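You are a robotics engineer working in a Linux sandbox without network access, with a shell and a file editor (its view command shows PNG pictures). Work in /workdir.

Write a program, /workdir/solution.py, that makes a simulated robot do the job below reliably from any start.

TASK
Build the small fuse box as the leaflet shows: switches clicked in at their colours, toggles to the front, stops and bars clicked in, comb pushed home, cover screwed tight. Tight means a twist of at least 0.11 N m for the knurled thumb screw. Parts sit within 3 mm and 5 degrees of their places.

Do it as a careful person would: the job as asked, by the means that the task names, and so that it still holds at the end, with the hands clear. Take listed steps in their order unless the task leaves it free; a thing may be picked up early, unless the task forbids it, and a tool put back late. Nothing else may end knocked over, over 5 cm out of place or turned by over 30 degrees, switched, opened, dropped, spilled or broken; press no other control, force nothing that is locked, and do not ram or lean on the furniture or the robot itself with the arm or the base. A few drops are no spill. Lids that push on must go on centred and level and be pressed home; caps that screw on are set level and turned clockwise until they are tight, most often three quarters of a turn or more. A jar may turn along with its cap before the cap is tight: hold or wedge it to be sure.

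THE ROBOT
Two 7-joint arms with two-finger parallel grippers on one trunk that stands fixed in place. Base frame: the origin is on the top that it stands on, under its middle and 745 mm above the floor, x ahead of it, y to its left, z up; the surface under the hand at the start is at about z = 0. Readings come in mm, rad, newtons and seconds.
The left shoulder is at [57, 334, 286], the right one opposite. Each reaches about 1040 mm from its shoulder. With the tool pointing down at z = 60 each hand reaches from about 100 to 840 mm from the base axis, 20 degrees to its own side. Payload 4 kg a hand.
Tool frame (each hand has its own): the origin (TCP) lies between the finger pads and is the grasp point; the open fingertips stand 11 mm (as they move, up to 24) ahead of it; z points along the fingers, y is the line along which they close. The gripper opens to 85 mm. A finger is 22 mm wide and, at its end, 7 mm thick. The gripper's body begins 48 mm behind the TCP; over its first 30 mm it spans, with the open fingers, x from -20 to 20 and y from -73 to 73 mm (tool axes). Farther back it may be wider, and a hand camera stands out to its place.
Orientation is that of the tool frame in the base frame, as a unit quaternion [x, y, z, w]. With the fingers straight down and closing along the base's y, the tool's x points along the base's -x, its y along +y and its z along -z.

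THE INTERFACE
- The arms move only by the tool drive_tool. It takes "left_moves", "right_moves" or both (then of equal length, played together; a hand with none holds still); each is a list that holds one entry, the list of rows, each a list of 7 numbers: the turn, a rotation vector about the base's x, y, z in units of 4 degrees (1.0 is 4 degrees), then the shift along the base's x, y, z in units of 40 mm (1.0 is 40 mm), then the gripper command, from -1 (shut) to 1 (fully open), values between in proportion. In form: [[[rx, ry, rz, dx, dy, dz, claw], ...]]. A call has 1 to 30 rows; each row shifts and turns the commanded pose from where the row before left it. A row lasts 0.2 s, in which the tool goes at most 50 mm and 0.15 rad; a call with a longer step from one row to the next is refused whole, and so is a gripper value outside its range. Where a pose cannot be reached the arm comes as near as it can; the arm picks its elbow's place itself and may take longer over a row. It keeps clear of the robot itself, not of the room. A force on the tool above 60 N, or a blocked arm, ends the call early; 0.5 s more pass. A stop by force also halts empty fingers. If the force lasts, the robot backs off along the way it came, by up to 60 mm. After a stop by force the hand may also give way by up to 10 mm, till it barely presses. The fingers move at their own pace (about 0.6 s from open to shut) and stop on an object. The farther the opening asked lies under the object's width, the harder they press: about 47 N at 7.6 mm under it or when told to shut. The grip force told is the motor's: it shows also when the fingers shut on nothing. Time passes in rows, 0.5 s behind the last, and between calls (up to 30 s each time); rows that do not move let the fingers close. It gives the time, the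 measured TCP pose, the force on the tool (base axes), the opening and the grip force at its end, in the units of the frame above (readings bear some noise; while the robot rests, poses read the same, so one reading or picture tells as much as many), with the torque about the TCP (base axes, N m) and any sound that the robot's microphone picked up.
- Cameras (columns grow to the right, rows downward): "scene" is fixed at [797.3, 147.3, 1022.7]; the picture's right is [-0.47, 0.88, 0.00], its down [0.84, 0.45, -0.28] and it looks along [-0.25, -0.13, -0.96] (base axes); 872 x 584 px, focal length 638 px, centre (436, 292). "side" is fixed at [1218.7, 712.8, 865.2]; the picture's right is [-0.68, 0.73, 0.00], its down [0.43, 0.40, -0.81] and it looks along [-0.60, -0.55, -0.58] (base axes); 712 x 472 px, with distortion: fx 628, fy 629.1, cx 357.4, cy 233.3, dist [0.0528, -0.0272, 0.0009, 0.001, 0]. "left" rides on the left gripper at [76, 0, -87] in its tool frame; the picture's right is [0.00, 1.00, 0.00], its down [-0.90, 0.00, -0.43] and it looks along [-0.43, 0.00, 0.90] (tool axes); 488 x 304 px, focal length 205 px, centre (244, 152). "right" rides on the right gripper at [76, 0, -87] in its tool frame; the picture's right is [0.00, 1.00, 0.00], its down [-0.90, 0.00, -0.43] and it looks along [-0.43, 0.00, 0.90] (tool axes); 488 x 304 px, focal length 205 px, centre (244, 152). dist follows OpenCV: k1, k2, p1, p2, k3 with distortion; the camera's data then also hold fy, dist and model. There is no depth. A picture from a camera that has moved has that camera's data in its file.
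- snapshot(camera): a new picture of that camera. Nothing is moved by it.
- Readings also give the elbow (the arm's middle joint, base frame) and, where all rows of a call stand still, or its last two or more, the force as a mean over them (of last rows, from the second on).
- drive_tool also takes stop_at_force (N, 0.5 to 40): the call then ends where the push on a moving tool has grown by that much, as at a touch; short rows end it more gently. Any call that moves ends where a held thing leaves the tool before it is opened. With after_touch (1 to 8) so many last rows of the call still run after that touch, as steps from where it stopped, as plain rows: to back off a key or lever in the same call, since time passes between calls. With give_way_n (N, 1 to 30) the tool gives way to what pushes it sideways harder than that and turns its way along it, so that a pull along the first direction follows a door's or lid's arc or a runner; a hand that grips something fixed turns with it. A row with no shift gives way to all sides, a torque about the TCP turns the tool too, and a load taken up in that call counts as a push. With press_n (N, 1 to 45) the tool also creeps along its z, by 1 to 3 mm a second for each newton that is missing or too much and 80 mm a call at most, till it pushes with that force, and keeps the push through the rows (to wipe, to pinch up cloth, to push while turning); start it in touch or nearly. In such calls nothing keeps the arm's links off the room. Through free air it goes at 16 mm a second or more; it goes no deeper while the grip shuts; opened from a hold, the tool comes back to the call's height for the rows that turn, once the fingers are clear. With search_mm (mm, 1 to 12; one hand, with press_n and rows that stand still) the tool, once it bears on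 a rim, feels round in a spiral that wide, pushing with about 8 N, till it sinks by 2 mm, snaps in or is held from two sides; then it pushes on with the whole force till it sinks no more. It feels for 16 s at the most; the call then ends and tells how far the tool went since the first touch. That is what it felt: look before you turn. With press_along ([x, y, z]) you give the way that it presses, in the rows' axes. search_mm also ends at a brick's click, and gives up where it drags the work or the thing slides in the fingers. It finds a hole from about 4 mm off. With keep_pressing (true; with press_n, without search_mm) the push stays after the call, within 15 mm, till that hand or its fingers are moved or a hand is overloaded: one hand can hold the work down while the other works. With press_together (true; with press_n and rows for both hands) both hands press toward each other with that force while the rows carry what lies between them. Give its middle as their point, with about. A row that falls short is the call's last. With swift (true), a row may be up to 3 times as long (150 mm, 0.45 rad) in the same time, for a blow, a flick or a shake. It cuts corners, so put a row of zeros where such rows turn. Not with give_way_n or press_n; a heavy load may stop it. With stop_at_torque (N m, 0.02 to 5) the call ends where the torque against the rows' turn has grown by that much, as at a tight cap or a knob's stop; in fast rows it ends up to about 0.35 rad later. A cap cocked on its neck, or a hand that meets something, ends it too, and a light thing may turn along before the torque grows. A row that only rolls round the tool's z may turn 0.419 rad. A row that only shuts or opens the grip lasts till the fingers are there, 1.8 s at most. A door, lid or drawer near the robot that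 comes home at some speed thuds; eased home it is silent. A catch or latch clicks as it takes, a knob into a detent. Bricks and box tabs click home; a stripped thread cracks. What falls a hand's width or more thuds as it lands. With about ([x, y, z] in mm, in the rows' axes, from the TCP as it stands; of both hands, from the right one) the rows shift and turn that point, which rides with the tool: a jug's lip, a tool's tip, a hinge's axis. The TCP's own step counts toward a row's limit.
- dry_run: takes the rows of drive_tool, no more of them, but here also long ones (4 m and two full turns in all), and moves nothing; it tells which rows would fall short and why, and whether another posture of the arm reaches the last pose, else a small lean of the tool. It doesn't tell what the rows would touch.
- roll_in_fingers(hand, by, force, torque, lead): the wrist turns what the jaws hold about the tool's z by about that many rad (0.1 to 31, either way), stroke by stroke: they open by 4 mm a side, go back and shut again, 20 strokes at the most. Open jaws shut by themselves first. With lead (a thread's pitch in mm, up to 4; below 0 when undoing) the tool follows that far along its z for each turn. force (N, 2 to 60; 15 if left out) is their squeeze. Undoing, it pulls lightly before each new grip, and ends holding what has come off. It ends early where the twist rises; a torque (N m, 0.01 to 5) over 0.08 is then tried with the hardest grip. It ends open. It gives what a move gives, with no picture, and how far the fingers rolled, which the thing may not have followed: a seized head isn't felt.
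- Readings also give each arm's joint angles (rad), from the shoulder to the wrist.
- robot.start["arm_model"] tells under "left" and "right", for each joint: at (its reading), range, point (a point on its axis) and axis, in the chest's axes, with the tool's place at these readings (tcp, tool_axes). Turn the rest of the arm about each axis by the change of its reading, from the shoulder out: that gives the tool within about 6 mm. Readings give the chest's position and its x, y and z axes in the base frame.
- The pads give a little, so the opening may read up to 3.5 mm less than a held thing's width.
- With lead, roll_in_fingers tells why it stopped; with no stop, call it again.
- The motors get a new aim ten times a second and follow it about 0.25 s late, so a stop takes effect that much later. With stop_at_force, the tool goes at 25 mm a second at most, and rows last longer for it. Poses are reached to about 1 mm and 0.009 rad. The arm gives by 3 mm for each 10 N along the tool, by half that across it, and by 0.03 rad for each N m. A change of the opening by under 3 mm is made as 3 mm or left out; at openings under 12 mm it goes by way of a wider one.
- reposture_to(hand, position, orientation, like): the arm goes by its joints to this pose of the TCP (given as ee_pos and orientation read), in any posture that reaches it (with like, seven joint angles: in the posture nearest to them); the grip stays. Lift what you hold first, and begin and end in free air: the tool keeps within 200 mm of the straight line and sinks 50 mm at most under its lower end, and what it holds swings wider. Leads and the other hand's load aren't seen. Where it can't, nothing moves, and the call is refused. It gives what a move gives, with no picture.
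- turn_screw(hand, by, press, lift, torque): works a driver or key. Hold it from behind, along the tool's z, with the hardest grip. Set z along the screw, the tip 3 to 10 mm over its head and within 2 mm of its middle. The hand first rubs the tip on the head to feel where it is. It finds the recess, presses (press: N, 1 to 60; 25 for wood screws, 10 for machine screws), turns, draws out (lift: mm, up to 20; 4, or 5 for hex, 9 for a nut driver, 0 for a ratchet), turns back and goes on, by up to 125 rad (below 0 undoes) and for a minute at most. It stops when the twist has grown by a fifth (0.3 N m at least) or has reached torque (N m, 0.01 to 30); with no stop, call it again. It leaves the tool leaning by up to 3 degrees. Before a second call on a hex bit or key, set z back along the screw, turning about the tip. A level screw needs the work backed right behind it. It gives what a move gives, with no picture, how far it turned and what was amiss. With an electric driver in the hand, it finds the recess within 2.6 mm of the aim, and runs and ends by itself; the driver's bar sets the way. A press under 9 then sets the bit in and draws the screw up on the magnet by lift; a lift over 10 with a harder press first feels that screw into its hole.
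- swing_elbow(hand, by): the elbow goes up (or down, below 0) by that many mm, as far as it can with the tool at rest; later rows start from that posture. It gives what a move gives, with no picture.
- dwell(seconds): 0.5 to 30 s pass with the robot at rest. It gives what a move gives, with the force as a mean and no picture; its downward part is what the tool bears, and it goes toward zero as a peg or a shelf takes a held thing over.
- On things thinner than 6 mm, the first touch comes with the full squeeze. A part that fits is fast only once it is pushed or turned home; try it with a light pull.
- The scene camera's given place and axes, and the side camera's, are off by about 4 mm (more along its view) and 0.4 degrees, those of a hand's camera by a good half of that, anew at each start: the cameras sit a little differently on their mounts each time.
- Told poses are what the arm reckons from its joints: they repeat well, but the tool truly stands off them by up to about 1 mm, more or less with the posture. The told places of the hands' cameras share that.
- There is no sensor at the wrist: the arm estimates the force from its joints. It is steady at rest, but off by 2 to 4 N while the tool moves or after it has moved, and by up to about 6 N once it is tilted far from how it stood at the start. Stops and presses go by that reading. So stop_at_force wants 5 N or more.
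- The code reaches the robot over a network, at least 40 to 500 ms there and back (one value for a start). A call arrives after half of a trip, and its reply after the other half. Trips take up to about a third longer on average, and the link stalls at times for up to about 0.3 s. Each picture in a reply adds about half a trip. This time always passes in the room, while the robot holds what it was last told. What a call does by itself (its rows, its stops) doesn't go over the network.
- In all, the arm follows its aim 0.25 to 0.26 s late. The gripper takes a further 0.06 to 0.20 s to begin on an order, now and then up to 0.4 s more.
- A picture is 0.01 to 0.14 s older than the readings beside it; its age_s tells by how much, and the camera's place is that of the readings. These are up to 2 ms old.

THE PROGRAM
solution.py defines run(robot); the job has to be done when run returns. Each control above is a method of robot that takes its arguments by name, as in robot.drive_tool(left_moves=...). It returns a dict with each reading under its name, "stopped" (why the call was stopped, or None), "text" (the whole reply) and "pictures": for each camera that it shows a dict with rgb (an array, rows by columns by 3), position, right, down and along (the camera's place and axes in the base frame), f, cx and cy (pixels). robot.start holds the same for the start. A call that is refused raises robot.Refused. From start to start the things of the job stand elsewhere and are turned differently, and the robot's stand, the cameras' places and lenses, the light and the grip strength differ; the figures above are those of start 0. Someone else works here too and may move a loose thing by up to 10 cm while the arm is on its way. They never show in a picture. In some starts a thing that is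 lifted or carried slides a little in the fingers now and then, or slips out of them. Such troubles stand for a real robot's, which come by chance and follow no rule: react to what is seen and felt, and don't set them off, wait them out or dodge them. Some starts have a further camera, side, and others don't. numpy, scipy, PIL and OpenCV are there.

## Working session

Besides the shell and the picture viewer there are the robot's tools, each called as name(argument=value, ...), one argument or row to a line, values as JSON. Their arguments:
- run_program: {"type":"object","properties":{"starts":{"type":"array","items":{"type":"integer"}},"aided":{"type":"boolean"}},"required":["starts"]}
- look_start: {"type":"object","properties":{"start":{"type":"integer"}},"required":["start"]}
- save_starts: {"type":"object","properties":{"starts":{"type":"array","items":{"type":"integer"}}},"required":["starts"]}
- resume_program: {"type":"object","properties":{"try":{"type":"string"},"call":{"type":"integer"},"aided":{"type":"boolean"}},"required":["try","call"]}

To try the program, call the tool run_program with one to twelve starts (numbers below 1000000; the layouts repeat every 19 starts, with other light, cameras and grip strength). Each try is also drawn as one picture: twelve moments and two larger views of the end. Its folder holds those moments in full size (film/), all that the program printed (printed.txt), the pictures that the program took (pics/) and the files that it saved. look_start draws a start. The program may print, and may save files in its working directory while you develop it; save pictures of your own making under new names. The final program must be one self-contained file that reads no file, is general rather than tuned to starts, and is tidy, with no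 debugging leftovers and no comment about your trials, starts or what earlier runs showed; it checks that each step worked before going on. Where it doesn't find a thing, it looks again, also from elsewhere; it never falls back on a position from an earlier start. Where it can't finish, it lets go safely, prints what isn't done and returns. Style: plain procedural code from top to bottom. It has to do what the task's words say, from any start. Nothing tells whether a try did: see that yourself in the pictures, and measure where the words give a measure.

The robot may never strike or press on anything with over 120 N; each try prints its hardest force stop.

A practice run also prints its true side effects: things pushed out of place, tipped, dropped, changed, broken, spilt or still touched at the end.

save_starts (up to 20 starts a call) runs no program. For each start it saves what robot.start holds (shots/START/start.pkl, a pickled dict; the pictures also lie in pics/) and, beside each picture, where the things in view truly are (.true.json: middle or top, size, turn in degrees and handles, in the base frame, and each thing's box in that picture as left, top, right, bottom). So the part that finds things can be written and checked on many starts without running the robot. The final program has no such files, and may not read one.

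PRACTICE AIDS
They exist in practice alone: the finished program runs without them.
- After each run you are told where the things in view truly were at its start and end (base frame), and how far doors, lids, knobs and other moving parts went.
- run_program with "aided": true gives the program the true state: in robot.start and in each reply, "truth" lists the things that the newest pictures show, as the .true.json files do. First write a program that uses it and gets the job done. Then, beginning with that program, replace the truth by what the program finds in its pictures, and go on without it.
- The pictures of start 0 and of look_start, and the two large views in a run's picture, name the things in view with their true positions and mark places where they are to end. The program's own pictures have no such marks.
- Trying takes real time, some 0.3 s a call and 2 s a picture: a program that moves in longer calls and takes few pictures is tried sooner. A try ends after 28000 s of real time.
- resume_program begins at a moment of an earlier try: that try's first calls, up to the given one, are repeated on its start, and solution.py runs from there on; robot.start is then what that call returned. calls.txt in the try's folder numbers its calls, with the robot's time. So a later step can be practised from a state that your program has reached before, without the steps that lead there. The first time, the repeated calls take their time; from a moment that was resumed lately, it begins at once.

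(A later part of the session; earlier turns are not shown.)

```bash
cd /workdir; cat src/35_parts.py src/40_pictures.py
```

```text
# ---------------------------------------------------------------- the kit (mm; y to the back, z up from the foot)

TABLE_TOP, MAT_TOP, PAD_TOP = 5.0, 9.0, 11.0
MAT_X, MAT_Y = 420.0, 155.0
PLATE_TOP, RAIL_TOP, RAIL_Y = 22.0, 29.5, 5.0
POST_X, POST_TOP = 113.2, 69.0
POCKET_X, POCKET_Y = 50.0, 76.0
RIB_TOP, COMB_X, COMB_Y, COMB_PUSH = 37.0, 27.0, -38.0, 20.0
NOTCH, SHOULDER, NOSE_TOP = 5.5, 44.0, 66.0
COVER_TOP, HANDLE_Y = 50.5, -39.0
COVER_DROP, SCREW_DROP, THREAD, FIRST_TURN = 20.0, 6.8, 5.2, 30
SWITCH_ROW = [("red", 36), ("dark", 36), ("orange", 18), ("yellow", 18), ("yellow", 18), ("orange", 18),
              ("purple", 18), ("purple", 18)]
SWITCH_X = np.cumsum([width for _, width in SWITCH_ROW]) - [width / 2 for _, width in SWITCH_ROW] - 90


def switch_blocks(colour, width):
    side, top = span(0, width - 0.4), span(NOSE_TOP, 0.4)
    blocks = [block("grey", side, (-42.5, 42.5), (NOTCH, SHOULDER)),
              block("grey", side, (-42.5, -18.2), (0, NOTCH + 1)),
              block("grey", side, (18.2, 42.5), (0, NOTCH + 1)),
              block("grey", side, (-22.5, 22.5), (SHOULDER - 1, NOSE_TOP)),
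              block(colour, span(0, width - 2.6), (10.2, 21.1), top),
              block("dark", span(0, width - 4.6), (-16.9, -0.9), top),
              block(colour, span(0, width - 5), (-15.8, -9.4), (NOSE_TOP, 74)),
              block(colour, span(0, width - 2.6), span(-22.5, 0.4), (48.6, 64.7))]
    for x in np.arange(9 - width / 2, width / 2, 18):
        for end in (1, -1):
            blocks.append(disc("slate", x, 33.1 * end, 3.3, span(SHOULDER, 0.2)))
            blocks.append(block("dark", span(x, 9), span(42.5 * end, 0.2), (17.4, 23.5)))
    return blocks


def stop_blocks():
    side = span(0, 7.8)
    return [block("slate", side, (-24, 24), (NOTCH, 34)),
            block("slate", side, (-24, -18.2), (0, NOTCH + 1)), block("slate", side, (18.2, 24), (0, NOTCH + 1))]


def bar_blocks(colour):
    return [block(colour, (-40, 40), (-7, 7), (0, 12)), block("brass", span(0, 74), span(0, 7.8), (11, 21.6))]


def comb_blocks():
    return [block("slate", span(0, 131.6), (-11.5, 0.2), (0, 13.6)),
            block("copper", span(0, 127), (-4.3, -0.4), span(13.6, 0.6)),
            *[block("copper", span(18 * tooth, 4.3), (-1, 11.4), (6, 7.5)) for tooth in range(-3, 4)]]


def screw_blocks():
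    return [disc("dark", 0, 0, 10.4, (16, 26)), disc("dark", 0, 0, 6, (12, 17)), disc("slate", 0, 0, 2.5, (0, 13))]


def holder_blocks():
    return [block("wood", (-12, 12), (-12, 12), (0, 11.8)), disc("dark", 0, 0, 2.8, span(11.8, 0.2))]


def cover_blocks():
    lid, wall, paint = (COVER_TOP - 2.5, COVER_TOP), (0, COVER_TOP), span(COVER_TOP, 0.2)
    blocks = [block("white", (-125, 125), (-95, RAIL_Y - 23.3), lid),
              block("white", (-125, 125), (RAIL_Y + 23.3, 95), lid),
              block("white", span(0, 59.5), span(HANDLE_Y, 11.5), (COVER_TOP - 1, 68)),
              block("yellow", (-96.2, -74.3), (-70.8, -51.4), paint)]
    for end in (1, -1):
        blocks += [block("white", (90.4 * end, 125 * end), (-95, 95), lid),
                   block("white", (122.5 * end, 125 * end), (-95, 95), wall),
                   block("white", (-125, 125), (92.5 * end, 95 * end), wall),
                   disc("dark", POST_X * end, RAIL_Y, 3.1, paint)]
    return blocks


def base_blocks():
    paint, rim = span(PLATE_TOP, 0.2), (PLATE_TOP, 26.4)
    blocks = [block("wood", (-130, 130), (-99, 99), (0, 16.2)),
              block("white", span(0, 250.2), span(0, 190.2), (15, PLATE_TOP)),
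              block("steel", span(0, 204.7), span(RAIL_Y, 34.9), (RAIL_TOP - 1.2, RAIL_TOP))]
    blocks += [block(colour, span(x, width - 3.4), (52.9, 59.3), paint)
               for x, (colour, width) in zip(SWITCH_X, SWITCH_ROW)]
    blocks += [block("dark", span(25 * slot, 13.7), span(RAIL_Y, 4.6), span(RAIL_TOP, 0.2))
               for slot in np.arange(-3.5, 4)]
    blocks += [block("white", span(x, 5.7), (-89, -39.5), (PLATE_TOP, RIB_TOP)) for x in (-35, 18, 71)]
    for colour, end in (("blue", -1), ("green", 1)):
        pocket = shift(POCKET_X * end, POCKET_Y)
        guide = shift(COMB_X + 68.5 * end, -39.6) @ about_z(4.7 * end)
        blocks += [block(colour, (-41, 41), (-8, 8), span(PLATE_TOP, 0.6), pocket),
                   block("white", span(0, 3.3), (-35.4, 0), (PLATE_TOP, 44.5), guide),
                   disc("white", POST_X * end, RAIL_Y, 5.9, (PLATE_TOP, POST_TOP)),
                   disc("brass", POST_X * end, RAIL_Y, 3.4, span(POST_TOP, 0.2))]
        for side in (1, -1):
            blocks += [block(colour, (-43.5, 43.5), (7.6 * side, 10.3 * side), rim, pocket),
                       block(colour, (40.8 * side, 43.5 * side), (-10.3, 10.3), rim, pocket),
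                       disc("steel", 108.2 * end, 77.2 * side, 3.7, span(PLATE_TOP, 0.6))]
    return blocks


def bench_blocks():
    """The mat, its pad and label, and the table top round it."""
    return [block("mat", (-MAT_X, MAT_X), (-MAT_Y, MAT_Y), (0, 4)), block("pad", (-135, 135), (-100, 115), (3, 6)),
            block("mask", (-414, -320), (-154, -133), (3, 4.2)),
            block("table", (-MAT_X - 30, MAT_X + 30), (-MAT_Y - 25, MAT_Y + 25), (-0.5, 0))]


def leaflet_blocks():
    """The leaflet, which leans back from its foot."""
    return [block("white", (-211, 211), (0, 303), (-1.5, 0), about_x(60))]


def easel_blocks():
    """The room that the leaflet and its stand take up, in steps."""
    return [block("mask", (-215, 215), (0.58 * height - 3, 175), (height, height + 10)) for height in range(0, 270, 10)]


def fingertip(width):
    """How far the fingertips stand ahead of the TCP at this opening."""
    return np.sqrt(57.4 ** 2 - (width / 2 - 5.5) ** 2) - 32.8


def gripper_blocks(width, colour="dark"):
    """The hand in its tool frame."""
    tip, inner = fingertip(width), width / 2
    knuckle = np.array([65 + 0.12 * width, -66 - 0.3 * width])
    blocks = [block(colour, (-20, 20), (-42, 42), (-105, -48))]
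    for side in (about_z(0), about_z(180)):
        blocks += [block(colour, (-11, 11), (inner, inner + 7), (tip - 37, tip), side),
                   block(colour, (-9, 9), (inner + 6, inner + 13), (tip - 40, tip - 6), side),
                   block(colour, (-14, 14), (inner + 3, inner + 21), (tip - 52, tip - 36), side)]
        for start, end, across in (([inner + 25, tip - 44], knuckle - [7, 0], 14), ([inner + 8, tip - 46], [13, -80], 20)):
            way = np.subtract(end, start)
            link = side @ shift(0, *start) @ about_x(heading(way))
            blocks.append(block(colour, (-across, across), (-3, np.hypot(*way)), (-7, 7), link))
    return blocks


def wrist_blocks():
    """What stands behind the hand: the wrist, a plug and the camera."""
    return [disc("dark", 0, 0, 45, (-330, -102)), block("dark", (-56, -30), (-18, 18), (-124, -86)),
            block("dark", (35, 100), (-21, 21), (-128, -86))]


def arm_blocks(hand):
    """An arm as it stands, roughly, in the base frame."""
    pose, points, _ = chain(hand, joints(hand))
    ends, blocks = [*points[1::2], pose[:3, 3]], []
    for start, end in zip(ends, ends[1:]):
        way = end - start
        frame = shift(*start) @ about_z(heading(way)) @ about_y(heading([way[2], np.hypot(*way[:2])]))
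        blocks.append(disc("mask", 0, 0, 70, (-50, np.linalg.norm(way) + 30), frame))
    return blocks


def grip_of(pose, width, seats, cost=0.0):
    return SimpleNamespace(pose=pose, width=width, seats=seats, cost=cost)


def grips_at(place, closing, width, leans, seats=(), depth=8.0):
    """Ways to hold a thing with the fingertips down to this place, closing along this heading.

    The hand leans about that heading, either way; from the side it reaches so deep beyond the place.
    With the leans named in seats, the thing can be put into its seat.
    """
    grips = []
    for lean in sorted({side * lean for lean in leans for side in (1, -1)}):
        sine, cosine = np.sin(np.radians(lean)), np.cos(np.radians(lean))
        tips = shift(np.sign(lean) * (11 * abs(cosine) - depth) * (abs(lean) >= 30), 0, 11 * abs(sine)) @ about_y(lean)
        pose = shift(*place) @ about_z(closing - 90) @ tips @ POINT_DOWN @ shift(z=-fingertip(width))
        grips += [grip_of(pose @ about_z(flip), width, abs(lean) in seats) for flip in (0, 180)]
    return grips


def face_grips(shape):
    """All ways to pinch a shape by two opposite faces; the less of them the pads cover, the more a grip costs."""
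    surface, grips = surface_points(shape, 12000), []
    for closing in (np.eye(4), about_z(90), about_x(90)):
        for frame in [closing @ about_y(angle) for angle in range(0, 360, 15)]:
            (x, y, z), facing = apply(inverse(frame), surface.places).T, surface.normals @ frame[:3, 1]
            for aside in (x.max() + x.min() + (np.ptp(x) + 8) * spread(np.ptp(x), 7)) / 2:
                strip = np.abs(x - aside) < 11
                for tip in z[strip].min() + np.array([6, 10, 15, 22]):
                    pads = strip & (z < tip)
                    low, high = y[pads].min(), y[pads].max()
                    first, second = [set(zip(x[face] // 2.5, z[face] // 2.5)) for face in
                                     (pads & (facing < -0.9) & (y < low + 0.5), pads & (facing > 0.9) & (y > high - 0.5))]
                    area, width = 6.25 * len(first & second), high - low
                    if area > 45 and 4 < width < 81:
                        pose = frame @ shift(aside, (low + high) / 2, tip - fingertip(width))
                        grips += [grip_of(pose @ about_z(flip), width, False, 150 / area) for flip in (0, 180)]
    return grips


def kind_of(blocks, rests=(), period=360, step=4.0, points=700, grips=()):
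    """A kind of thing: its shape, the ways it can rest (as poses of its middle), and the ways to hold it.

    Upright, it looks the same after a turn by the period. It is searched for at the given step.
    """
    shape = shape_of(blocks)
    low, high = corners(shape).min(axis=0), corners(shape).max(axis=0)
    middle = (low + high) / 2
    rests = [shift(z=np.abs(rest[2, :3]) @ (high - middle)) @ rest for rest in [np.eye(4), *rests]]
    surface = surface_points(shape, points)
    surface.areas *= np.where(np.isin(surface.colours, [COLOURS.index(colour) for colour, _ in SWITCH_ROW]), 2.5, 1)
    return SimpleNamespace(blocks=blocks, shape=shape, middle=middle, size=high - low, rests=rests, period=period,
                           step=step, surface=surface, grips=grips, big=high[0] - low[0] > 200,
                           outline=outline_points(shape, step))


def built_kind(blocks):
    """The base with what is built on it; what lies hidden under something is left out of its looks."""
    kind = kind_of(blocks, [], 360, 10.0, 4000)
    tops = height_at(height_map([(kind.shape, np.eye(4))]), kind.surface.places + 2 * kind.surface.normals)
    kind.surface = SimpleNamespace(**{key: column[kind.surface.places[:, 2] > tops - 1]
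                                      for key, column in vars(kind.surface).items()})
    return kind


def switch_kind(colour, width):
    grips = grips_at((0, 0, SHOULDER + 2.5), 90, 45, LEANS, [0], 7.2) + grips_at((0, 0, 30), 0, width - 0.4, LEANS)
    for aside in (4, -4) if width < 22 else ():
        grips += grips_at((aside, 0, SHOULDER + 2.5), 90, 45, [0], [0])
    return kind_of(switch_blocks(colour, width), [about_y(90), about_y(-90), about_x(90), about_x(-90)], grips=grips)


def stop_kind():
    grips = grips_at((0, 0, 14), 0, 7.8, LEANS + STEEP) + grips_at((0, 0, 6), 90, 48, LEANS[1:] + STEEP, depth=2.7)
    for aside in (9, -9):
        grips += grips_at((aside, 0, 17), 90, 48, [0], [0])
    return kind_of(stop_blocks(), [about_y(90), about_x(90), about_x(180)], 180, 3.0, grips=grips)


def bar_kind(colour):
    grips = grips_at((0, 0, 13), 90, 7.8, LEANS[:3], [0]) + grips_at((0, 0, 1.3), 0, 80, LEANS + STEEP, depth=5.7)
    return kind_of(bar_blocks(colour), [about_x(90), about_x(180)], 180, grips=grips)


def comb_kind():
    grips = grips_at((0, -5.6, 8.5), 90, 11.8, LEANS[:3], [0]) + grips_at((0, -5.6, 2), 90, 11.8, LEANS[3:6])
    return kind_of(comb_blocks(), [about_x(90), about_x(180), about_y(90), about_y(-90)], grips=grips)


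def cover_kind():
    grips = grips_at((0, HANDLE_Y + 3, COVER_TOP + 1.5), 0, 59.5, LEANS[:3], [0])
    for grip in grips:
        grip.seats &= grip.pose[1, 0] > 0  # only from this side does the camera see through the window
    grips += grips_at((0, HANDLE_Y, COVER_TOP + 1.5), 90, 11.5, LEANS[:3])
    return kind_of(cover_blocks(), [], 360, 10.0, 3000, grips)


def screw_kind():
    grips = grips_at((0, 0, 13), 0, 22, LEANS[:2], LEANS) + grips_at((0, 0, 9.5), 0, 22, LEANS[2:], LEANS[:6], 9)
    for lean in (122, 128, 135):
        sine, cosine = np.sin(np.radians(lean)), np.cos(np.radians(lean))
        grips += grips_at((0, 0, 25 - 22 * sine), 0, 22, [lean], depth=-22 * cosine - 2)
    return kind_of(screw_blocks(), [about_x(90), about_x(180)], FIRST_TURN, 3.0, 400, grips)


LEANS, STEEP = [0, 20, 30, 38, 45, 52, 70, 90], [110, 122, 135]
WRIST_OUTLINE = outline_points(shape_of(wrist_blocks()), 8)
EASEL, PEDESTAL = shape_of(easel_blocks()), shape_of([disc("mask", 0, 0, 47, (0, 400))])
FLOOR = shape_of([block("mask", (-900, 900), (-900, -MAT_Y - 30), (-1, 0))])
KINDS = {"bench": kind_of(bench_blocks(), [], 180, 16.0, 5000), "base": kind_of(base_blocks(), [], 360, 10.0, 3000),
         "leaflet": kind_of(leaflet_blocks(), [], 360, 10.0, 1500),
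         "holder": kind_of(holder_blocks(), [], 90, 3.0, 400), "end stop": stop_kind(), "blue bar": bar_kind("blue"),
         "green bar": bar_kind("green"), "comb": comb_kind(), "cover": cover_kind(), "screw": screw_kind(),
         **{colour + " switch": switch_kind(colour, width) for colour, width in SWITCH_ROW}}
# ---------------------------------------------------------------- pictures

TOPPLED = 0.4


def picture_of(data, camera):
    """A picture with its camera's pose as told, and the parts of the robot that stand in its way."""
    axes = Rotation.from_matrix(np.c_[data["right"], data["down"], data["along"]]).as_matrix()
    rgb = np.asarray(data["rgb"], np.float32)
    picture = SimpleNamespace(camera=camera, told=pose_of(axes, data["position"]), focal=data["f"],
                              centre=np.array([data["cx"], data["cy"]]), size=np.array(rgb.shape[1::-1]),
                              rgb=cv2.GaussianBlur(rgb, (0, 0), 0.6), hand=[], misfit=None)
    if camera in HANDS:
        picture.hand = [(shape_of(gripper_blocks(opening(camera), "mask")), tool(camera))]
    else:
        picture.hand = [(shape_of(arm_blocks(hand)), np.eye(4)) for hand in HANDS]
    return picture


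def look(camera):
    data = command("snapshot", camera=camera)["pictures"][camera]
    dump(camera, data)  #DBG
    return picture_of(data, camera)


def camera_pose(picture):
    return picture.told @ state.mount[picture.camera]


def project(picture, points):
    local = apply(inverse(camera_pose(picture)), points)
    return picture.centre + picture.focal * local[:, :2] / np.maximum(local[:, 2:], 1)


def cast_pixels(picture, shape, pixels):
    """Distance, block number and tone number of what the shape shows at these pixels."""
    pose = camera_pose(picture)
    rays = unit(np.c_[(pixels - picture.centre) / picture.focal, np.ones(len(pixels))]) @ pose[:3, :3].T
    parts = [cast(shape, pose[:3, 3], part) for part in np.array_split(rays, len(rays) // 5000 + 1)]
    distance, blocks, normals = [np.concatenate(column) for column in zip(*parts)]
    return distance, blocks, np.where(blocks < 0, TABLE, shape.colours[blocks] + len(COLOURS) * (normals[:, 2] < 0.5))


def tones_of(rgb):
    """Logarithmic brightness, red over green and green over blue."""
    red, green, blue = np.moveaxis(np.log(rgb + 6), -1, 0)
    return np.stack([(red + green + blue) / 3, red - green, green - blue], axis=-1)


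def balance(picture, mat_tones):
    """Work out how badly each tone fits each pixel (0 to 100), given how the mat looks in this picture."""
    tones = (tones_of(picture.rgb) - np.float32(mat_tones)).reshape(-1, 3).T.copy()
    misses = ((((tones - row[:3, None]) / row[3:, None]) ** 2).sum(axis=0) for row in TONES)
    picture.misfit = np.array([np.int8(100 * miss / (miss + 7)) for miss in misses])
    state.mat_tones[picture.camera] = mat_tones


def expect(picture, items, afresh=True):
    """Take the items as known: note how far away they are at each pixel, and how badly they fit it."""
    rows, columns = np.mgrid[1:picture.size[1]:2, 1:picture.size[0]:2]
    distance, _, tones = [image.reshape(rows.shape).repeat(2, axis=0).repeat(2, axis=1).ravel() for image in
                          cast_pixels(picture, joined(items + picture.hand), np.c_[columns.ravel(), rows.ravel()])]
    if picture.misfit is None:
        bare, usual = tones_of(picture.rgb.reshape(-1, 3)[tones == MAT][::7]), state.mat_tones.get(picture.camera)
        if usual is not None:
            bare = bare[(np.abs(bare - usual) < [0.6, 0.1, 0.1]).all(axis=1)]
        balance(picture, np.median(bare, axis=0) if len(bare) > 200 or usual is None else usual)
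    known = picture.misfit[tones, np.arange(len(tones))].clip(0, 70) * (tones % len(COLOURS) != MASK)
    ground = tones % len(COLOURS) <= TABLE
    known[ground] = np.minimum(known, picture.misfit[:TABLE + 1].min(axis=0) + 15)[ground]
    if not afresh:
        known, distance = np.where(distance < picture.distance, known, picture.known), \
            np.minimum(distance, picture.distance)
    picture.known, picture.distance = known, np.float32(distance)


def support(picture, surface, poses, every=1):
    """For each pose: how many more pixels are explained with a thing there, and how many it fills."""
    places, normals, areas, colours = [column[::every] for column in vars(surface).values()]
    places, normals = np.float32(np.c_[places, np.ones(len(places))].T), np.float32(normals.T)
    (width, height), (middle_x, middle_y) = picture.size.tolist(), picture.centre.tolist()
    explained, filled = [], []
    for part in np.array_split(poses, len(poses) * len(areas) // 50000 + 1):
        local = np.float32(inverse(camera_pose(picture))[:3] @ part)
        x, y, z = [np.ascontiguousarray(local[:, axis]) @ places for axis in range(3)]
        eyes = -np.einsum("nij,ni->nj", local[:, :, :3], local[:, :, 3])
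        facing = np.maximum(eyes @ normals - (places[:3] * normals).sum(axis=0), 0)
        scale = np.float32(picture.focal) / np.maximum(z, 20)
        column, row = np.int32(x * scale + middle_x), np.int32(y * scale + middle_y)
        seen = (column > 0) & (column < width) & (row > 0) & (row < height)
        pixel = (row * width + column) * seen
        seen &= x * x + y * y + z * z < (picture.distance.take(pixel) + 1.5) ** 2
        tones = colours + len(COLOURS) * (np.float32(part[:, 2, :3]) @ normals < 0.5)
        gain = picture.known.take(pixel) - picture.misfit.take(tones * (width * height) + pixel)
        weight = facing * seen * (scale * scale * scale) * np.float32(areas * every / picture.focal)
        explained.append((weight * gain).sum(axis=1) / 100)
        filled.append(weight.sum(axis=1))
    return np.concatenate(explained), np.concatenate(filled)


def merit(pictures, kind, poses, every=1):
    """What a thing explains at each pose, counting more where it stands upright and explains most of what it fills."""
    explained, filled = np.sum([support(picture, kind.surface, poses, every) for picture in pictures], axis=0)
    upright = (poses[:, 2, 2] > 0.9) | (len(pictures) > 1)
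    return explained * (explained / (filled + 30)) ** 2 * np.where(upright, 1, TOPPLED)


def moved_about(poses, offsets, angles):
    """Every pose turned about its own upright by each angle and shifted by each offset."""
    turns = np.array([about_z(angle)[:3, :3] for angle in angles])
    result = np.tile(np.float32(poses)[:, None, None], (1, len(angles), len(offsets), 1, 1))
    result[..., :3, :3] = turns[None, :, None] @ result[..., :3, :3]
    result[..., :offsets.shape[1], 3] += offsets
    return result.reshape(-1, 4, 4)


def grid(half_x, half_y, step):
    axes = [np.arange(-int(half / step), int(half / step) + 1) * step for half in (half_x, half_y)]
    return np.stack(np.meshgrid(*axes), axis=-1).reshape(-1, 2)


def polish(picture, kind, pose):
    """The best pose near this one on the same ground, with its merit."""
    for part in (1, 0.5, 0.5, 0.5, 0.25, 0.25, 0.12):
        step = kind.step * part
        poses = moved_about([pose @ shift(*kind.middle)], grid(step, step, step), np.array([0, -8, 8]) * part)
        poses = poses @ shift(*-kind.middle)
        merits = merit([picture], kind, poses)
        pose = poses[merits.argmax()]
    return merits.max(), pose_of(turn(turn_vector(pose)), pose[:3, 3])


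def guesses(picture, kind, spots):
    """Poses worth a closer look for a kind of thing that rests with its middle over one of the spots."""
    kept = []
    for rest in kind.rests:
        for part in np.array_split(spots, len(spots) // 500 + 1):
            angles = np.arange(0, kind.period if abs(rest[2, 2]) > 0.9 else 360, 12)
            poses = moved_about([rest], part, angles) @ np.float32(shift(*-kind.middle))
            explained, filled = support(picture, kind.surface, poses, len(kind.surface.areas) // 60)
            kept.append(poses[explained > -0.05 * filled])
    return np.concatenate(kept)


def alike(poses, pose, kind):
    """Which poses differ little from this one."""
    near = np.linalg.norm((poses - pose)[:, :3] @ np.r_[kind.middle, 1], axis=1) < 2.5 * kind.step
    return near & (np.abs(poses - pose)[:, :3, :3].max(axis=(1, 2)) < 0.8)


def best_guess(picture, kind, poses, count=4):
    """Polish the best few different poses; gives the merit and pose of the winner."""
    poses = poses[np.argsort(-merit([picture], kind, poses))]
    found = []
    while len(poses) and len(found) < count:
        found.append(polish(picture, kind, poses[0]))
        poses = poses[~alike(poses, poses[0], kind)]
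    return max(found, key=lambda pair: pair[0], default=(0.0, None))


def visible_edges(picture, shape, pose, others):
    """Edge points of a shape that the picture should show: places, pixels, directions across them, tone steps."""
    scene, eye = joined([(shape, pose)] + others + picture.hand), camera_pose(picture)[:3, 3]
    spacing = max(2.5 * np.linalg.norm(pose[:3, 3] - eye) / picture.focal, shape.halves.max() / 30)
    places, directions, blocks = edge_points(joined([(shape, pose)]), eye, spacing)
    pixels = project(picture, places)
    inside = ((pixels > 5) & (pixels < picture.size - 5)).all(axis=1)
    places, directions, blocks, pixels = places[inside], directions[inside], blocks[inside], pixels[inside]
    across = unit(project(picture, places + 0.1 * directions) - pixels) @ [[0, 1], [-1, 0]]
    near = [cast_pixels(picture, scene, pixels + side * across) for side in (-0.05, 0.05)]
    keep = np.abs(np.minimum(near[0][0], near[1][0]) - np.linalg.norm(places - eye, axis=1)) < 0.6
    keep &= (near[0][1] == blocks) | (near[1][1] == blocks)
    places, pixels, across = places[keep], pixels[keep], across[keep]
    first, second = [cast_pixels(picture, scene, pixels + side * across)[2] for side in (-1.2, 1.2)]
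    keep = (first != second) & (first % len(COLOURS) != MASK) & (second % len(COLOURS) != MASK)
    return places[keep], pixels[keep], across[keep], (TONES[second] - TONES[first])[keep, :3]


def edge_offsets(picture, pixels, across, expected, reach):
    """How far across each expected edge the picture shows one, and how clearly (0 to 1)."""
    steps = np.arange(-reach - 1, reach + 1.01, 0.5)
    lines = pixels[:, None] + steps[:, None] * across[:, None] - 0.5
    along = (across @ [[0, 1], [-1, 0]])[:, None]
    profile = sum(cv2.remap(picture.rgb, np.float32(lines + aside * along), None, cv2.INTER_CUBIC,
                            borderMode=cv2.BORDER_REPLICATE) for aside in (-1, 0, 1)).clip(0) / 3
    slope = np.linalg.norm(profile[:, 2:] - profile[:, :-2], axis=2)
    tones = tones_of(profile)
    change = (tones[:, 2:] - tones[:, :-2]) * [1, 2, 2]
    agreement = (unit(change) * unit(expected * [1, 2, 2])[:, None]).sum(axis=2)
    clarity = np.clip(np.linalg.norm(change, axis=2) / 0.2 - 0.15, 0, 1) * np.clip(0.5 + 0.7 * agreement, 0, 1)
    clarity = clarity[:, 1:-1] * (slope[:, 1:-1] >= slope[:, 2:]) * (slope[:, 1:-1] > slope[:, :-2])
    best = (clarity * np.exp(-(steps[2:-2] / reach) ** 2)).argmax(axis=1)
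    rows = np.arange(len(best))
    before, peak, after = [slope[rows, best + k] for k in range(3)]
    between_steps = np.clip(0.25 * (before - after) / (before - 2 * peak + after - 1e-6), -0.25, 0.25)
    return steps[best + 2] + between_steps, clarity[rows, best]


def nudge(values):
    """A small shift (mm) and turn (degrees) as a pose."""
    return pose_of(turn(np.radians(values[3:])), values[:3])


def fit(pictures, shape, start, slack, others, mount_slack=None, reaches=(6, 4, 3, 2, 1.5, 1.5), pivot=np.eye(4)):
    """Fit a shape's edges to pictures of one camera; with mount_slack the camera's mount is fitted as well.

    The slack says how far the pose may shift and turn in the pivot's axes (given in the shape's frame).
    Gives the pose and the share of its edges that the pictures show.
    """
    camera, values = pictures[0].camera, np.zeros(12)
    mount, spreads = state.mount[camera], np.r_[slack, np.full(6, 1e-4) if mount_slack is None else mount_slack]
    pose, share = start, 0.0
    for reach in reaches:
        columns = []
        for picture in pictures:
            places, pixels, across, expected = visible_edges(picture, shape, pose, others)
            if len(places) < 8:
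                continue
            changes = [frame @ nudge(sign * 0.01 * small) @ inverse(frame)
                       for frame, sign in ((pose @ pivot, 1), (camera_pose(picture), -1)) for small in np.eye(6)]
            slopes = [((project(picture, apply(change, places)) - pixels) * across).sum(axis=1) / 0.01
                      for change in changes]
            columns.append((np.transpose(slopes), *edge_offsets(picture, pixels, across, expected, reach)))
        if not columns:
            return start, 0.0
        slopes, offsets, clarity = map(np.concatenate, zip(*columns))
        step = np.zeros(12)
        for _ in range(6):
            weights = clarity / (1 + ((offsets - slopes @ step) / (0.3 * reach)) ** 2) / reach ** 2
            step = np.linalg.solve(slopes.T @ (slopes * weights[:, None]) + np.diag(spreads ** -2.0),
                                   slopes.T @ (weights * offsets) - values / spreads ** 2)
        values += step
        pose, state.mount[camera] = start @ pivot @ nudge(values[:6]) @ inverse(pivot), mount @ nudge(values[6:])
        share = np.mean((clarity > 0.15) & (np.abs(offsets - slopes @ step) < 0.9))
    return pose, share
```

```bash
cd /workdir; cat src/45_finding.py
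```

```text
# ---------------------------------------------------------------- finding things

LEAST_LIKENESS, FAINT_SHARE, LEAST_SHARE, SURE_SHARE = 0.1, 0.4, 0.5, 0.6
SLIM = 5e4  # mm3 of the box round a thing
ANY_WAY_UP = np.array([pose_of(matrix) for matrix in Rotation.random(1200, 0).as_matrix()])


def items_of(things):
    return [(thing.kind.shape, thing.pose) for thing in things if thing.pose is not None]


def surroundings(*left_out):
    """All that is known to stand on the table, as (shape, pose) pairs."""
    things = [thing for thing in state.things if not any(thing is one for one in left_out)]
    pedestals = [(PEDESTAL, shift(*state.arms[hand].shoulder[:2])) for hand in HANDS]
    fixed = [(KINDS["bench"].shape, state.bench), (FLOOR, state.bench), (EASEL, state.leaflet)]
    return items_of(things) + fixed + pedestals


def middle_of(thing):
    return apply(thing.pose, thing.kind.middle)


def likeness(picture, kind, pose):
    """The share of its pixels that a thing at this pose explains."""
    explained, filled = support(picture, kind.surface, pose[None])
    return explained[0] / (filled[0] + 30)


def is_buried(kind, pose):
    """Whether much of a thing at this pose would be inside the base and what is built on it."""
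    points, base = apply(pose, kind.outline), items_of([state.base])
    return bool(base) and np.mean(points[:, 2] < height_at(height_map(base), points) - 3) > 0.4


def find_bench(picture):
    """The mat's pose, with y towards the leaflet behind it; None where the picture shows no mat."""
    tones = tones_of(picture.rgb[::3, ::3]).reshape(-1, 3)
    low, high = np.percentile(tones[:, 0], [90, 97])
    balance(picture, np.median(tones[(tones[:, 0] >= low) & (tones[:, 0] <= high)], axis=0) - [0.86, -0.18, -0.18])
    contrast = (picture.misfit[TABLE] - picture.misfit[MAT]) // 4
    picture.misfit[:] = picture.known = 0 * contrast
    picture.misfit[MAT], picture.misfit[TABLE] = -contrast, 4 * contrast
    picture.distance = np.full(len(contrast), 1e4, np.float32)
    kind = KINDS["bench"]
    spots = np.c_[grid(250, 300, 12) + [450, 0]] @ np.eye(2, 3) + [0, 0, TABLE_TOP]
    poses = moved_about([np.eye(4)], spots, np.arange(0, 180, 5))
    pose = best_guess(picture, kind, poses[np.argsort(-merit([picture], kind, poses, 16))[:1000]])[1]
    found, picture.misfit = likeness(picture, kind, pose), None
    if found < 0.03:
        return None
    pose = pose if pose[:3, 1] @ pose[:3, 3] < 0 else pose @ about_z(180)
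    return fit([picture], shape_of(bench_blocks()[:1]), pose, [10, 10, 0.1, 0.01, 0.01, 2], [], reaches=(8, 6, 4, 2))[0]


def find_leaflet(picture):
    """The pose of the leaflet's foot; where it doesn't show well, it is taken to stand hard behind the mat."""
    kind, nearest = KINDS["leaflet"], state.bench @ shift(y=MAT_Y + 12)
    expect(picture, [(KINDS["bench"].shape, state.bench)])
    poses = moved_about([nearest @ shift(y=30)], grid(180, 40, 10) @ nearest[:2, :2].T, np.arange(-12, 13, 3))
    poses = poses[np.argsort(-merit([picture], kind, poses, 4))[:900:10]].astype(float)
    pose, share = max((fit([picture], kind.shape, pose, [12, 12, 0.5, 0.5, 0.1, 4], [], None, (12, 10, 8, 6, 4, 3, 2))
                       for pose in poses), key=lambda pair: pair[1])
    log("leaflet", (inverse(state.bench) @ pose)[:2, 3], share)  #DBG
    return pose if share > SURE_SHARE else nearest


def lose(thing):
    """Give up a thing's pose, but remember where it was."""
    if thing.pose is not None:
        thing.last, thing.former = middle_of(thing), [thing.pose]
    thing.pose, thing.views = None, []


def shown(picture, kind, points, size):
    """Round each point: the share of pixels that nothing known explains and that have the colours of this kind."""
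    pixels = project(picture, points).astype(int)
    inside = ((pixels >= 0) & (pixels < picture.size)).all(axis=1)
    blur = int(size * picture.focal / np.linalg.norm(points.mean(axis=0) - picture.told[:3, 3])) + 3
    tones = np.unique(kind.shape.colours)
    image = picture.known - picture.misfit[np.r_[tones, tones + len(COLOURS)]].min(axis=0) > 10
    image = cv2.blur(np.float32(image).reshape(picture.size[::-1]), (blur, blur))
    return image[(pixels * inside[:, None])[:, 1], (pixels * inside[:, None])[:, 0]] * inside


def promising(picture, kind, places):
    """Spots for a thing to rest on, among these places on the mat or table, where the picture shows its colours."""
    floors = surroundings(*[thing for thing in state.things if kind.big or not thing.kind.big])
    spots = np.c_[places, np.maximum(height_at(height_map(floors), places), TABLE_TOP)]
    return spots[(shown(picture, kind, spots + [0, 0, kind.size.min() / 2], kind.size.min()) > 0.3)
                 & (spots[:, 2] < PAD_TOP + 1)]


def is_level(pose):
    return np.abs(pose[2, :3]).max() > 0.99999


def refine(picture, thing, pose):
    """Fit a resting thing to the picture's edges, from this guess. Gives the pose and the share of edges seen.

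    A thing that lies askew is fitted together with its earlier views.
    """
    level, others = inverse(pose) @ shift(*apply(pose, thing.kind.middle)), surroundings(thing)
    if thing.views and not is_level(pose):
        pose = fit([picture, *thing.views], thing.kind.shape, pose, [2] * 6, others, None, (3, 2, 1.5), level)[0]
        return pose, fit([picture], thing.kind.shape, pose, [0.5] * 6, others, None, (2, 1.5), level)[1]
    return fit([picture], thing.kind.shape, pose, [5, 5, 0.3, 0.2, 0.2, 6], others, pivot=level,
               reaches=(6, 4, 3, 2, 1.5, 1.5) if picture.camera in HANDS else (3, 2, 1.5))


def untwisted(kind, pose):
    """The pose of a round thing with its x axis level; that of any other thing as it is."""
    axis = pose[:3, 2]
    across = unit(np.cross(axis, [0, 0, 1] if abs(axis[2]) < 0.99 else [0, 1, 0]))
    return pose_of(np.c_[across, np.cross(axis, across), axis], pose[:3, 3]) if kind.period < 90 else pose


def shows_shank(picture, kind, pose):
    """Whether this would be an upright screw, though something bright stands in the middle of its dark head."""
    if kind is not KINDS["screw"] or pose[2, 2] < 0.9:
        return False
    places = grid(8, 8, 0.5)
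    pixels = project(picture, apply(pose @ shift(z=kind.size[2]), places[np.hypot(*places.T) < 8] @ np.eye(2, 3)))
    columns, rows = pixels.astype(int).clip(0, picture.size - 1).T
    usual, brightest = np.percentile(tones_of(picture.rgb[rows, columns])[:, 0], [30, 97])
    return brightest - usual > 0.35


def refine_each_rest(picture, thing, pose, poses):
    """Refine a guess and its rivals among the poses, which rest otherwise in the same place; gives the best."""
    kind, rivals = thing.kind, [pose]
    poses = poses[np.linalg.norm((poses - pose)[:, :2] @ np.r_[kind.middle, 1], axis=1) < 25]
    for rest in kind.rests if picture.camera in HANDS else ():
        if rest[2, :3] @ pose[2, :3] < 0.9:
            rivals.append(best_guess(picture, kind, poses[poses[:, 2, :3] @ rest[2, :3] > 0.9][:100], 2)[1])
    fits = [refine(picture, thing, rival) for rival in rivals if rival is not None]
    scores = [share + likeness(picture, kind, pose) - 0.5 * shows_shank(picture, kind, pose) for pose, share in fits]
    if len(fits) > 1: log("  rests", *[f"{pose[2, :3].round().astype(int)}:{share:.2f}/{score:.2f}" for (pose, share), score in zip(fits, scores)])  #DBG
    return fits[np.argmax(scores) if max(scores) > scores[0] + 0.07 else 0]


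def spot(picture, things, region):
    """Search a region (its pose, half length and half width) for these things, the clearest first."""
    frame, half_x, half_y = region
    waiting = {thing.name: [one for one in things if one.name == thing.name] for thing in things}
    poses, best, misses = {}, {}, 0
    for name, (thing, *_) in waiting.items():
        places = grid(half_x, half_y, thing.kind.step) @ frame[:2, :2].T + frame[:2, 3]
        poses[name], best[name] = guesses(picture, thing.kind, promising(picture, thing.kind, places)), (np.inf, None, False)
    while best and misses < 4 + len(things):
        name = max(best, key=lambda key: best[key][0])
        thing, (_, pose, fresh) = waiting[name][0], best[name]
        if not fresh:
            merits = merit([picture], thing.kind, poses[name], 4)
            poses[name] = poses[name][np.argsort(-merits)[:(merits > 0).sum()]]
            best[name] = (*best_guess(picture, thing.kind, poses[name][:300]), True)
            continue
        if pose is None or likeness(picture, thing.kind, pose) < LEAST_LIKENESS:
            del best[name]
            continue
        fitted, share = refine_each_rest(picture, thing, pose, poses[name])
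        if name != "holder" and (share < 0.7 or picture.camera in HANDS): log("  spot", picture.camera, name, apply(fitted, thing.kind.middle), heading(fitted[:3, 0]), "up", fitted[2, 2], "share", share, "like", likeness(picture, thing.kind, pose))  #DBG
        if share > LEAST_SHARE and not is_buried(thing.kind, fitted):
            waiting[name].pop(0).pose = fitted
            expect(picture, items_of([thing]), afresh=False)
        else:
            distance = picture.distance
            expect(picture, [(thing.kind.shape, pose)], afresh=False)
            picture.distance, misses = distance, misses + 1
        best = {key: (*value[:2], False) for key, value in best.items() if waiting[key]}


def spot_missing(picture, volumes=(1e6, SLIM, 1e4, 0)):
    """Search the mat and its borders for the things that have no pose, in groups of falling volume."""
    expect(picture, surroundings())
    for most, least in zip((np.inf, *volumes), volumes):
        things = [thing for thing in state.things if thing.pose is None and least < thing.kind.size.prod() <= most]
        spot(picture, things, (state.bench, MAT_X + 90, MAT_Y + 30))


def heights_over(ground, outline, poses):
    """For each pose, how far the outline stays over the ground."""
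    points = np.float32(outline) @ poses[:, :3, :3].transpose(0, 2, 1) + poses[:, None, :3, 3]
    return (points[..., 2] - height_at(ground, points.reshape(-1, 3)).reshape(points.shape[:2])).min(axis=1)


def likely_middles(pictures, kind, place, ground):
    """Points round a place, spread over several spots, at which the pictures show the colours of this kind."""
    step, middles = 1.5 * kind.step, []
    places = grid(230, 230, step) + place[:2]
    floor = np.maximum(height_at(cv2.erode(ground, np.ones((15, 15), np.uint8)), places), TABLE_TOP)
    points = np.concatenate([np.c_[places, floor + height] for height in
                             np.arange(kind.size.min() / 2, kind.size.max() / 2 + 25, step)])
    scores = sum(np.sqrt(shown(picture, kind, points, size)) for picture in pictures for size in np.sort(kind.size)[1:])
    best = np.argsort(-scores)[:50000]
    points, scores = points[best], scores[best]
    for _ in range(500):
        middles.append(points[scores.argmax()])
        away = np.linalg.norm(points - middles[-1], axis=1)
        scores *= (away > 0) * np.where(away < 0.6 * kind.size.max(), 0.998, 1)
    return np.array(middles)


def climb(pictures, kind, middles, ground):
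    """The few different poses, any way up and about these middles, that fit pictures and ground best."""
    random, back = np.random.default_rng(0), np.float32(shift(*-kind.middle))
    firm, few = cv2.erode(ground, np.ones((5, 5), np.uint8)), len(kind.surface.areas) // 60

    def worth(tried, every):
        outline = kind.outline[::max(every, 3)]
        buried, afloat = [heights_over(floor, outline, tried @ back) for floor in (firm, ground)]
        resting = np.exp(-(np.minimum(buried, 0) / 8) ** 2) * (1 + np.exp(-(np.maximum(afloat, 0) / 5) ** 2))
        worths, possible = np.zeros(len(tried)), resting > 0.2
        if possible.any():
            worths[possible] = merit(pictures, kind, tried[possible] @ back, every) * resting[possible]
        return worths

    level = np.array([about_z(angle) @ placed(rest, 0) for rest in kind.rests for angle in range(0, 360, 10)])
    starts = (moved_about(turns, middle[None], [0]) for turns in (level, ANY_WAY_UP) for middle in middles)
    poses = np.concatenate([tried[np.argsort(-worth(tried, few))[:5]] for tried in starts])
    for count, every, scales in ((500, few, np.linspace(1, 0.5, 6)), (60, 4, np.linspace(0.8, 0.3, 10)),
                                 (10, 1, np.linspace(0.5, 0.1, 10))):
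        waiting, poses = poses[np.argsort(-worth(poses, every))], []
        while len(waiting) and len(poses) < count:
            poses.append(waiting[0])
            waiting = waiting[(np.abs(waiting - waiting[0]) > [0.35, 0.35, 0.35, 3 * kind.step]).any(axis=(1, 2))]
        poses = np.array(poses)
        for scale in scales:
            steps = random.normal(size=(24, 6)) * scale * np.r_[0, np.ones(23)][:, None]
            tried = np.repeat(poses[:, None], 24, axis=1)
            tried[..., :3, :3] = Rotation.from_rotvec(0.17 * steps[:, 3:]).as_matrix() @ tried[..., :3, :3]
            tried[..., :3, 3] += kind.step * steps[:, :3]
            best = worth(tried.reshape(-1, 4, 4), every).reshape(-1, 24).argmax(axis=1)
            poses = tried[np.arange(len(poses)), best]
    return [pose_of(turn(turn_vector(pose)), pose[:3, 3]) @ shift(*-kind.middle) for pose in poses]


def rolled(kind, pose):
    """The pose rolled about the thing's length in eighths of a turn, and the same end for end."""
    length, across = np.eye(3)[np.argsort(-kind.size)[:2]]
    return [pose @ shift(*kind.middle) @ pose_of(turn(np.pi * end * across) @ turn(np.pi * eighth / 4 * length))
            @ shift(*-kind.middle) for end in (0, 1) for eighth in range(8)]


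def laid_flat(kind, pose):
    """The pose set level on the mat or table, where it is nearly that; else the pose as it is."""
    axis, middle = np.abs(pose[2, :3]).argmax(), apply(pose, kind.middle)
    if abs(pose[2, axis]) < 0.996 or apply(pose, kind.outline)[:, 2].min() > PAD_TOP + 2:
        return pose
    pose = pose_of(turn(np.cross(pose[:3, axis], [0, 0, pose[2, axis]])) @ pose[:3, :3], middle) @ shift(*-kind.middle)
    floor = max(TABLE_TOP, height_at(height_map([(KINDS["bench"].shape, state.bench)]), middle[None])[0])
    return shift(z=floor - apply(pose, kind.outline)[:, 2].min()) @ pose


def spot_tumbled(pictures, thing, place):
    """Search round a place, in pictures from several sides, for a thing that may lie any way up and on anything."""
    kind, others = thing.kind, surroundings(thing)
    ground = height_map(surroundings(thing, *[one for one in state.things if one.name == "holder"]))

    def fitted(guess):
        pose, share = fit(pictures, kind.shape, guess, [3, 3, 3, 6, 6, 6], others, pivot=shift(*kind.middle))
        like = np.mean([likeness(picture, kind, pose) for picture in pictures])
        if share > 0.45: log("  tumbled", thing.name, apply(pose, kind.middle), "z row", pose[2, :3] * 10, "share", share, "like", like, "over", clearance(ground, apply(pose, kind.outline)))  #DBG
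        return (share + like) * (like > 0 and not is_buried(kind, pose)), share, pose

    tried = climb(pictures, kind, likely_middles(pictures, kind, place, ground), ground)
    worth, share, pose = max(map(fitted, tried + thing.former), key=lambda found: found[0])
    if share < 0.85:
        worth, share, pose = max(map(fitted, rolled(kind, pose)), key=lambda found: found[0])
    if worth > 0 and share > (LEAST_SHARE if kind.size.prod() < SLIM else FAINT_SHARE):
        thing.pose, thing.views = laid_flat(kind, untwisted(kind, pose)), pictures
        for picture in pictures:
            expect(picture, items_of([thing]), afresh=False)


def locate(hand, thing):
    """Find a thing with a hand's camera: where it is thought to be, or else round about."""
    picture, frame = look(hand), shift(*middle_of(thing))
    if thing.views:
        thing.pose, share = refine(picture, thing, thing.pose)
        log("  askew", middle_of(thing), "share", share)  #DBG
        if share > (SURE_SHARE if is_level(thing.pose) else FAINT_SHARE):
            return True
    lose(thing)
    expect(picture, surroundings())
    for reach in (5 * thing.kind.step, 130):
        if thing.pose is None:
            spot(picture, [thing], (frame, reach, reach))
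    if thing.name == "screw":
        spot(picture, [one for one in state.things if one.name == "holder" and one.pose is None], (frame, 90, 90))
    return thing.pose is not None


def likely_changes(picture, pads):
    """The few slides and swings about the pads that would best explain how the held thing looks."""
    thing, found = state.held, []
    changes = np.array([shift(x, 0, z) @ pads @ about_y(angle) @ inverse(pads)
                        for x in range(-9, 10, 3) for z in range(-3, 19, 3) for angle in np.arange(-60, 61, 2.5)])
    changes = changes[np.argsort(-support(picture, thing.kind.surface, tool(thing.hand) @ changes @ thing.taken, 3)[0])]
    while len(found) < 4:
        found.append(changes[0])
        changes = changes[(np.abs(changes @ pads - changes[0] @ pads) > [0.15, 0.15, 0.15, 4]).any(axis=(1, 2))]
    return found


def check_hold(picture):
    """Measure how the held thing sits, as it may slide or swing in the fingers.

    False where it isn't seen, or where it has slid and is too slim for one camera to tell which way.
    """
    thing, here, pads = state.held, tool(state.held.hand), shift(z=fingertip(state.held.grip.width) - 8)
    others, taken = surroundings(), here @ thing.taken

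    def fitted(change, slack):
        guess = here @ change @ thing.taken
        pivot = inverse(guess) @ here @ pads
        return fit([picture], thing.kind.shape, guess, slack, others, None, (3, 2, 1.5, 1.5), pivot)

    firm, share = fitted(np.eye(4), [0.4, 0.7, 0.7, 0.25, 0.3, 0.3])
    fits = [(firm, share + 0.17)]
    if share < 0.7:
        expect(picture, others)
        slides = [shift(z=z) for z in (0, 3, 6, 10, 14)] + [shift(x=x) for x in (-6, -3, 3, 6)]
        fits += [fitted(change, [1.5, 0.7, 1.5, 0.25, 3, 0.3]) for change in slides + likely_changes(picture, pads)]
    pose, share = max(fits, key=lambda pair: pair[1] - 0.004 * sum(gap_between(pair[0], taken)))
    rows = [project(picture, apply(place, thing.kind.outline))[:, 1] for place in (pose, taken)]
    slim, slid = thing.kind.size.prod() < SLIM, np.median(np.abs(rows[0] - rows[1])) > 3
    change = inverse(here) @ pose @ inverse(thing.taken)  #DBG
    log("  hold", change[:3, 3], np.degrees(turn_vector(change)), "share", share, "firm", fits[0][1] - 0.17, "px", np.median(np.abs(rows[0] - rows[1])), "SLID" * int(slid), "w", opening(thing.hand))  #DBG
    if share > LEAST_SHARE:
        thing.hold = inverse(here) @ (firm if slim and not slid else pose)
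    return share > LEAST_SHARE and not (slim and slid)


def check_base(picture):
    """Measure afresh where the base stands with all that is built on it."""
    base, before = state.base, state.base.pose
    if state.held:
        picture.hand.append((state.held.kind.shape, tool(state.held.hand) @ state.held.hold))
    level = shift(*before[:2, 3], PAD_TOP) @ about_z(heading(before[:3, 0]))
    pose, share = fit([picture], base.kind.shape, level, [4, 4, 0.8, 0.2, 0.2, 3], surroundings(base))
    change = inverse(before) @ pose  #DBG
    log("  base", change[:3, 3], np.degrees(turn_vector(change)), "share", share)  #DBG
    base.pose = pose if share > SURE_SHARE else None
    if base.pose is None:
        expect(picture, surroundings())
        spot(picture, [base], (level, 120, 120))
    found = base.pose is not None
    base.pose = base.pose if found else before
    return found
```

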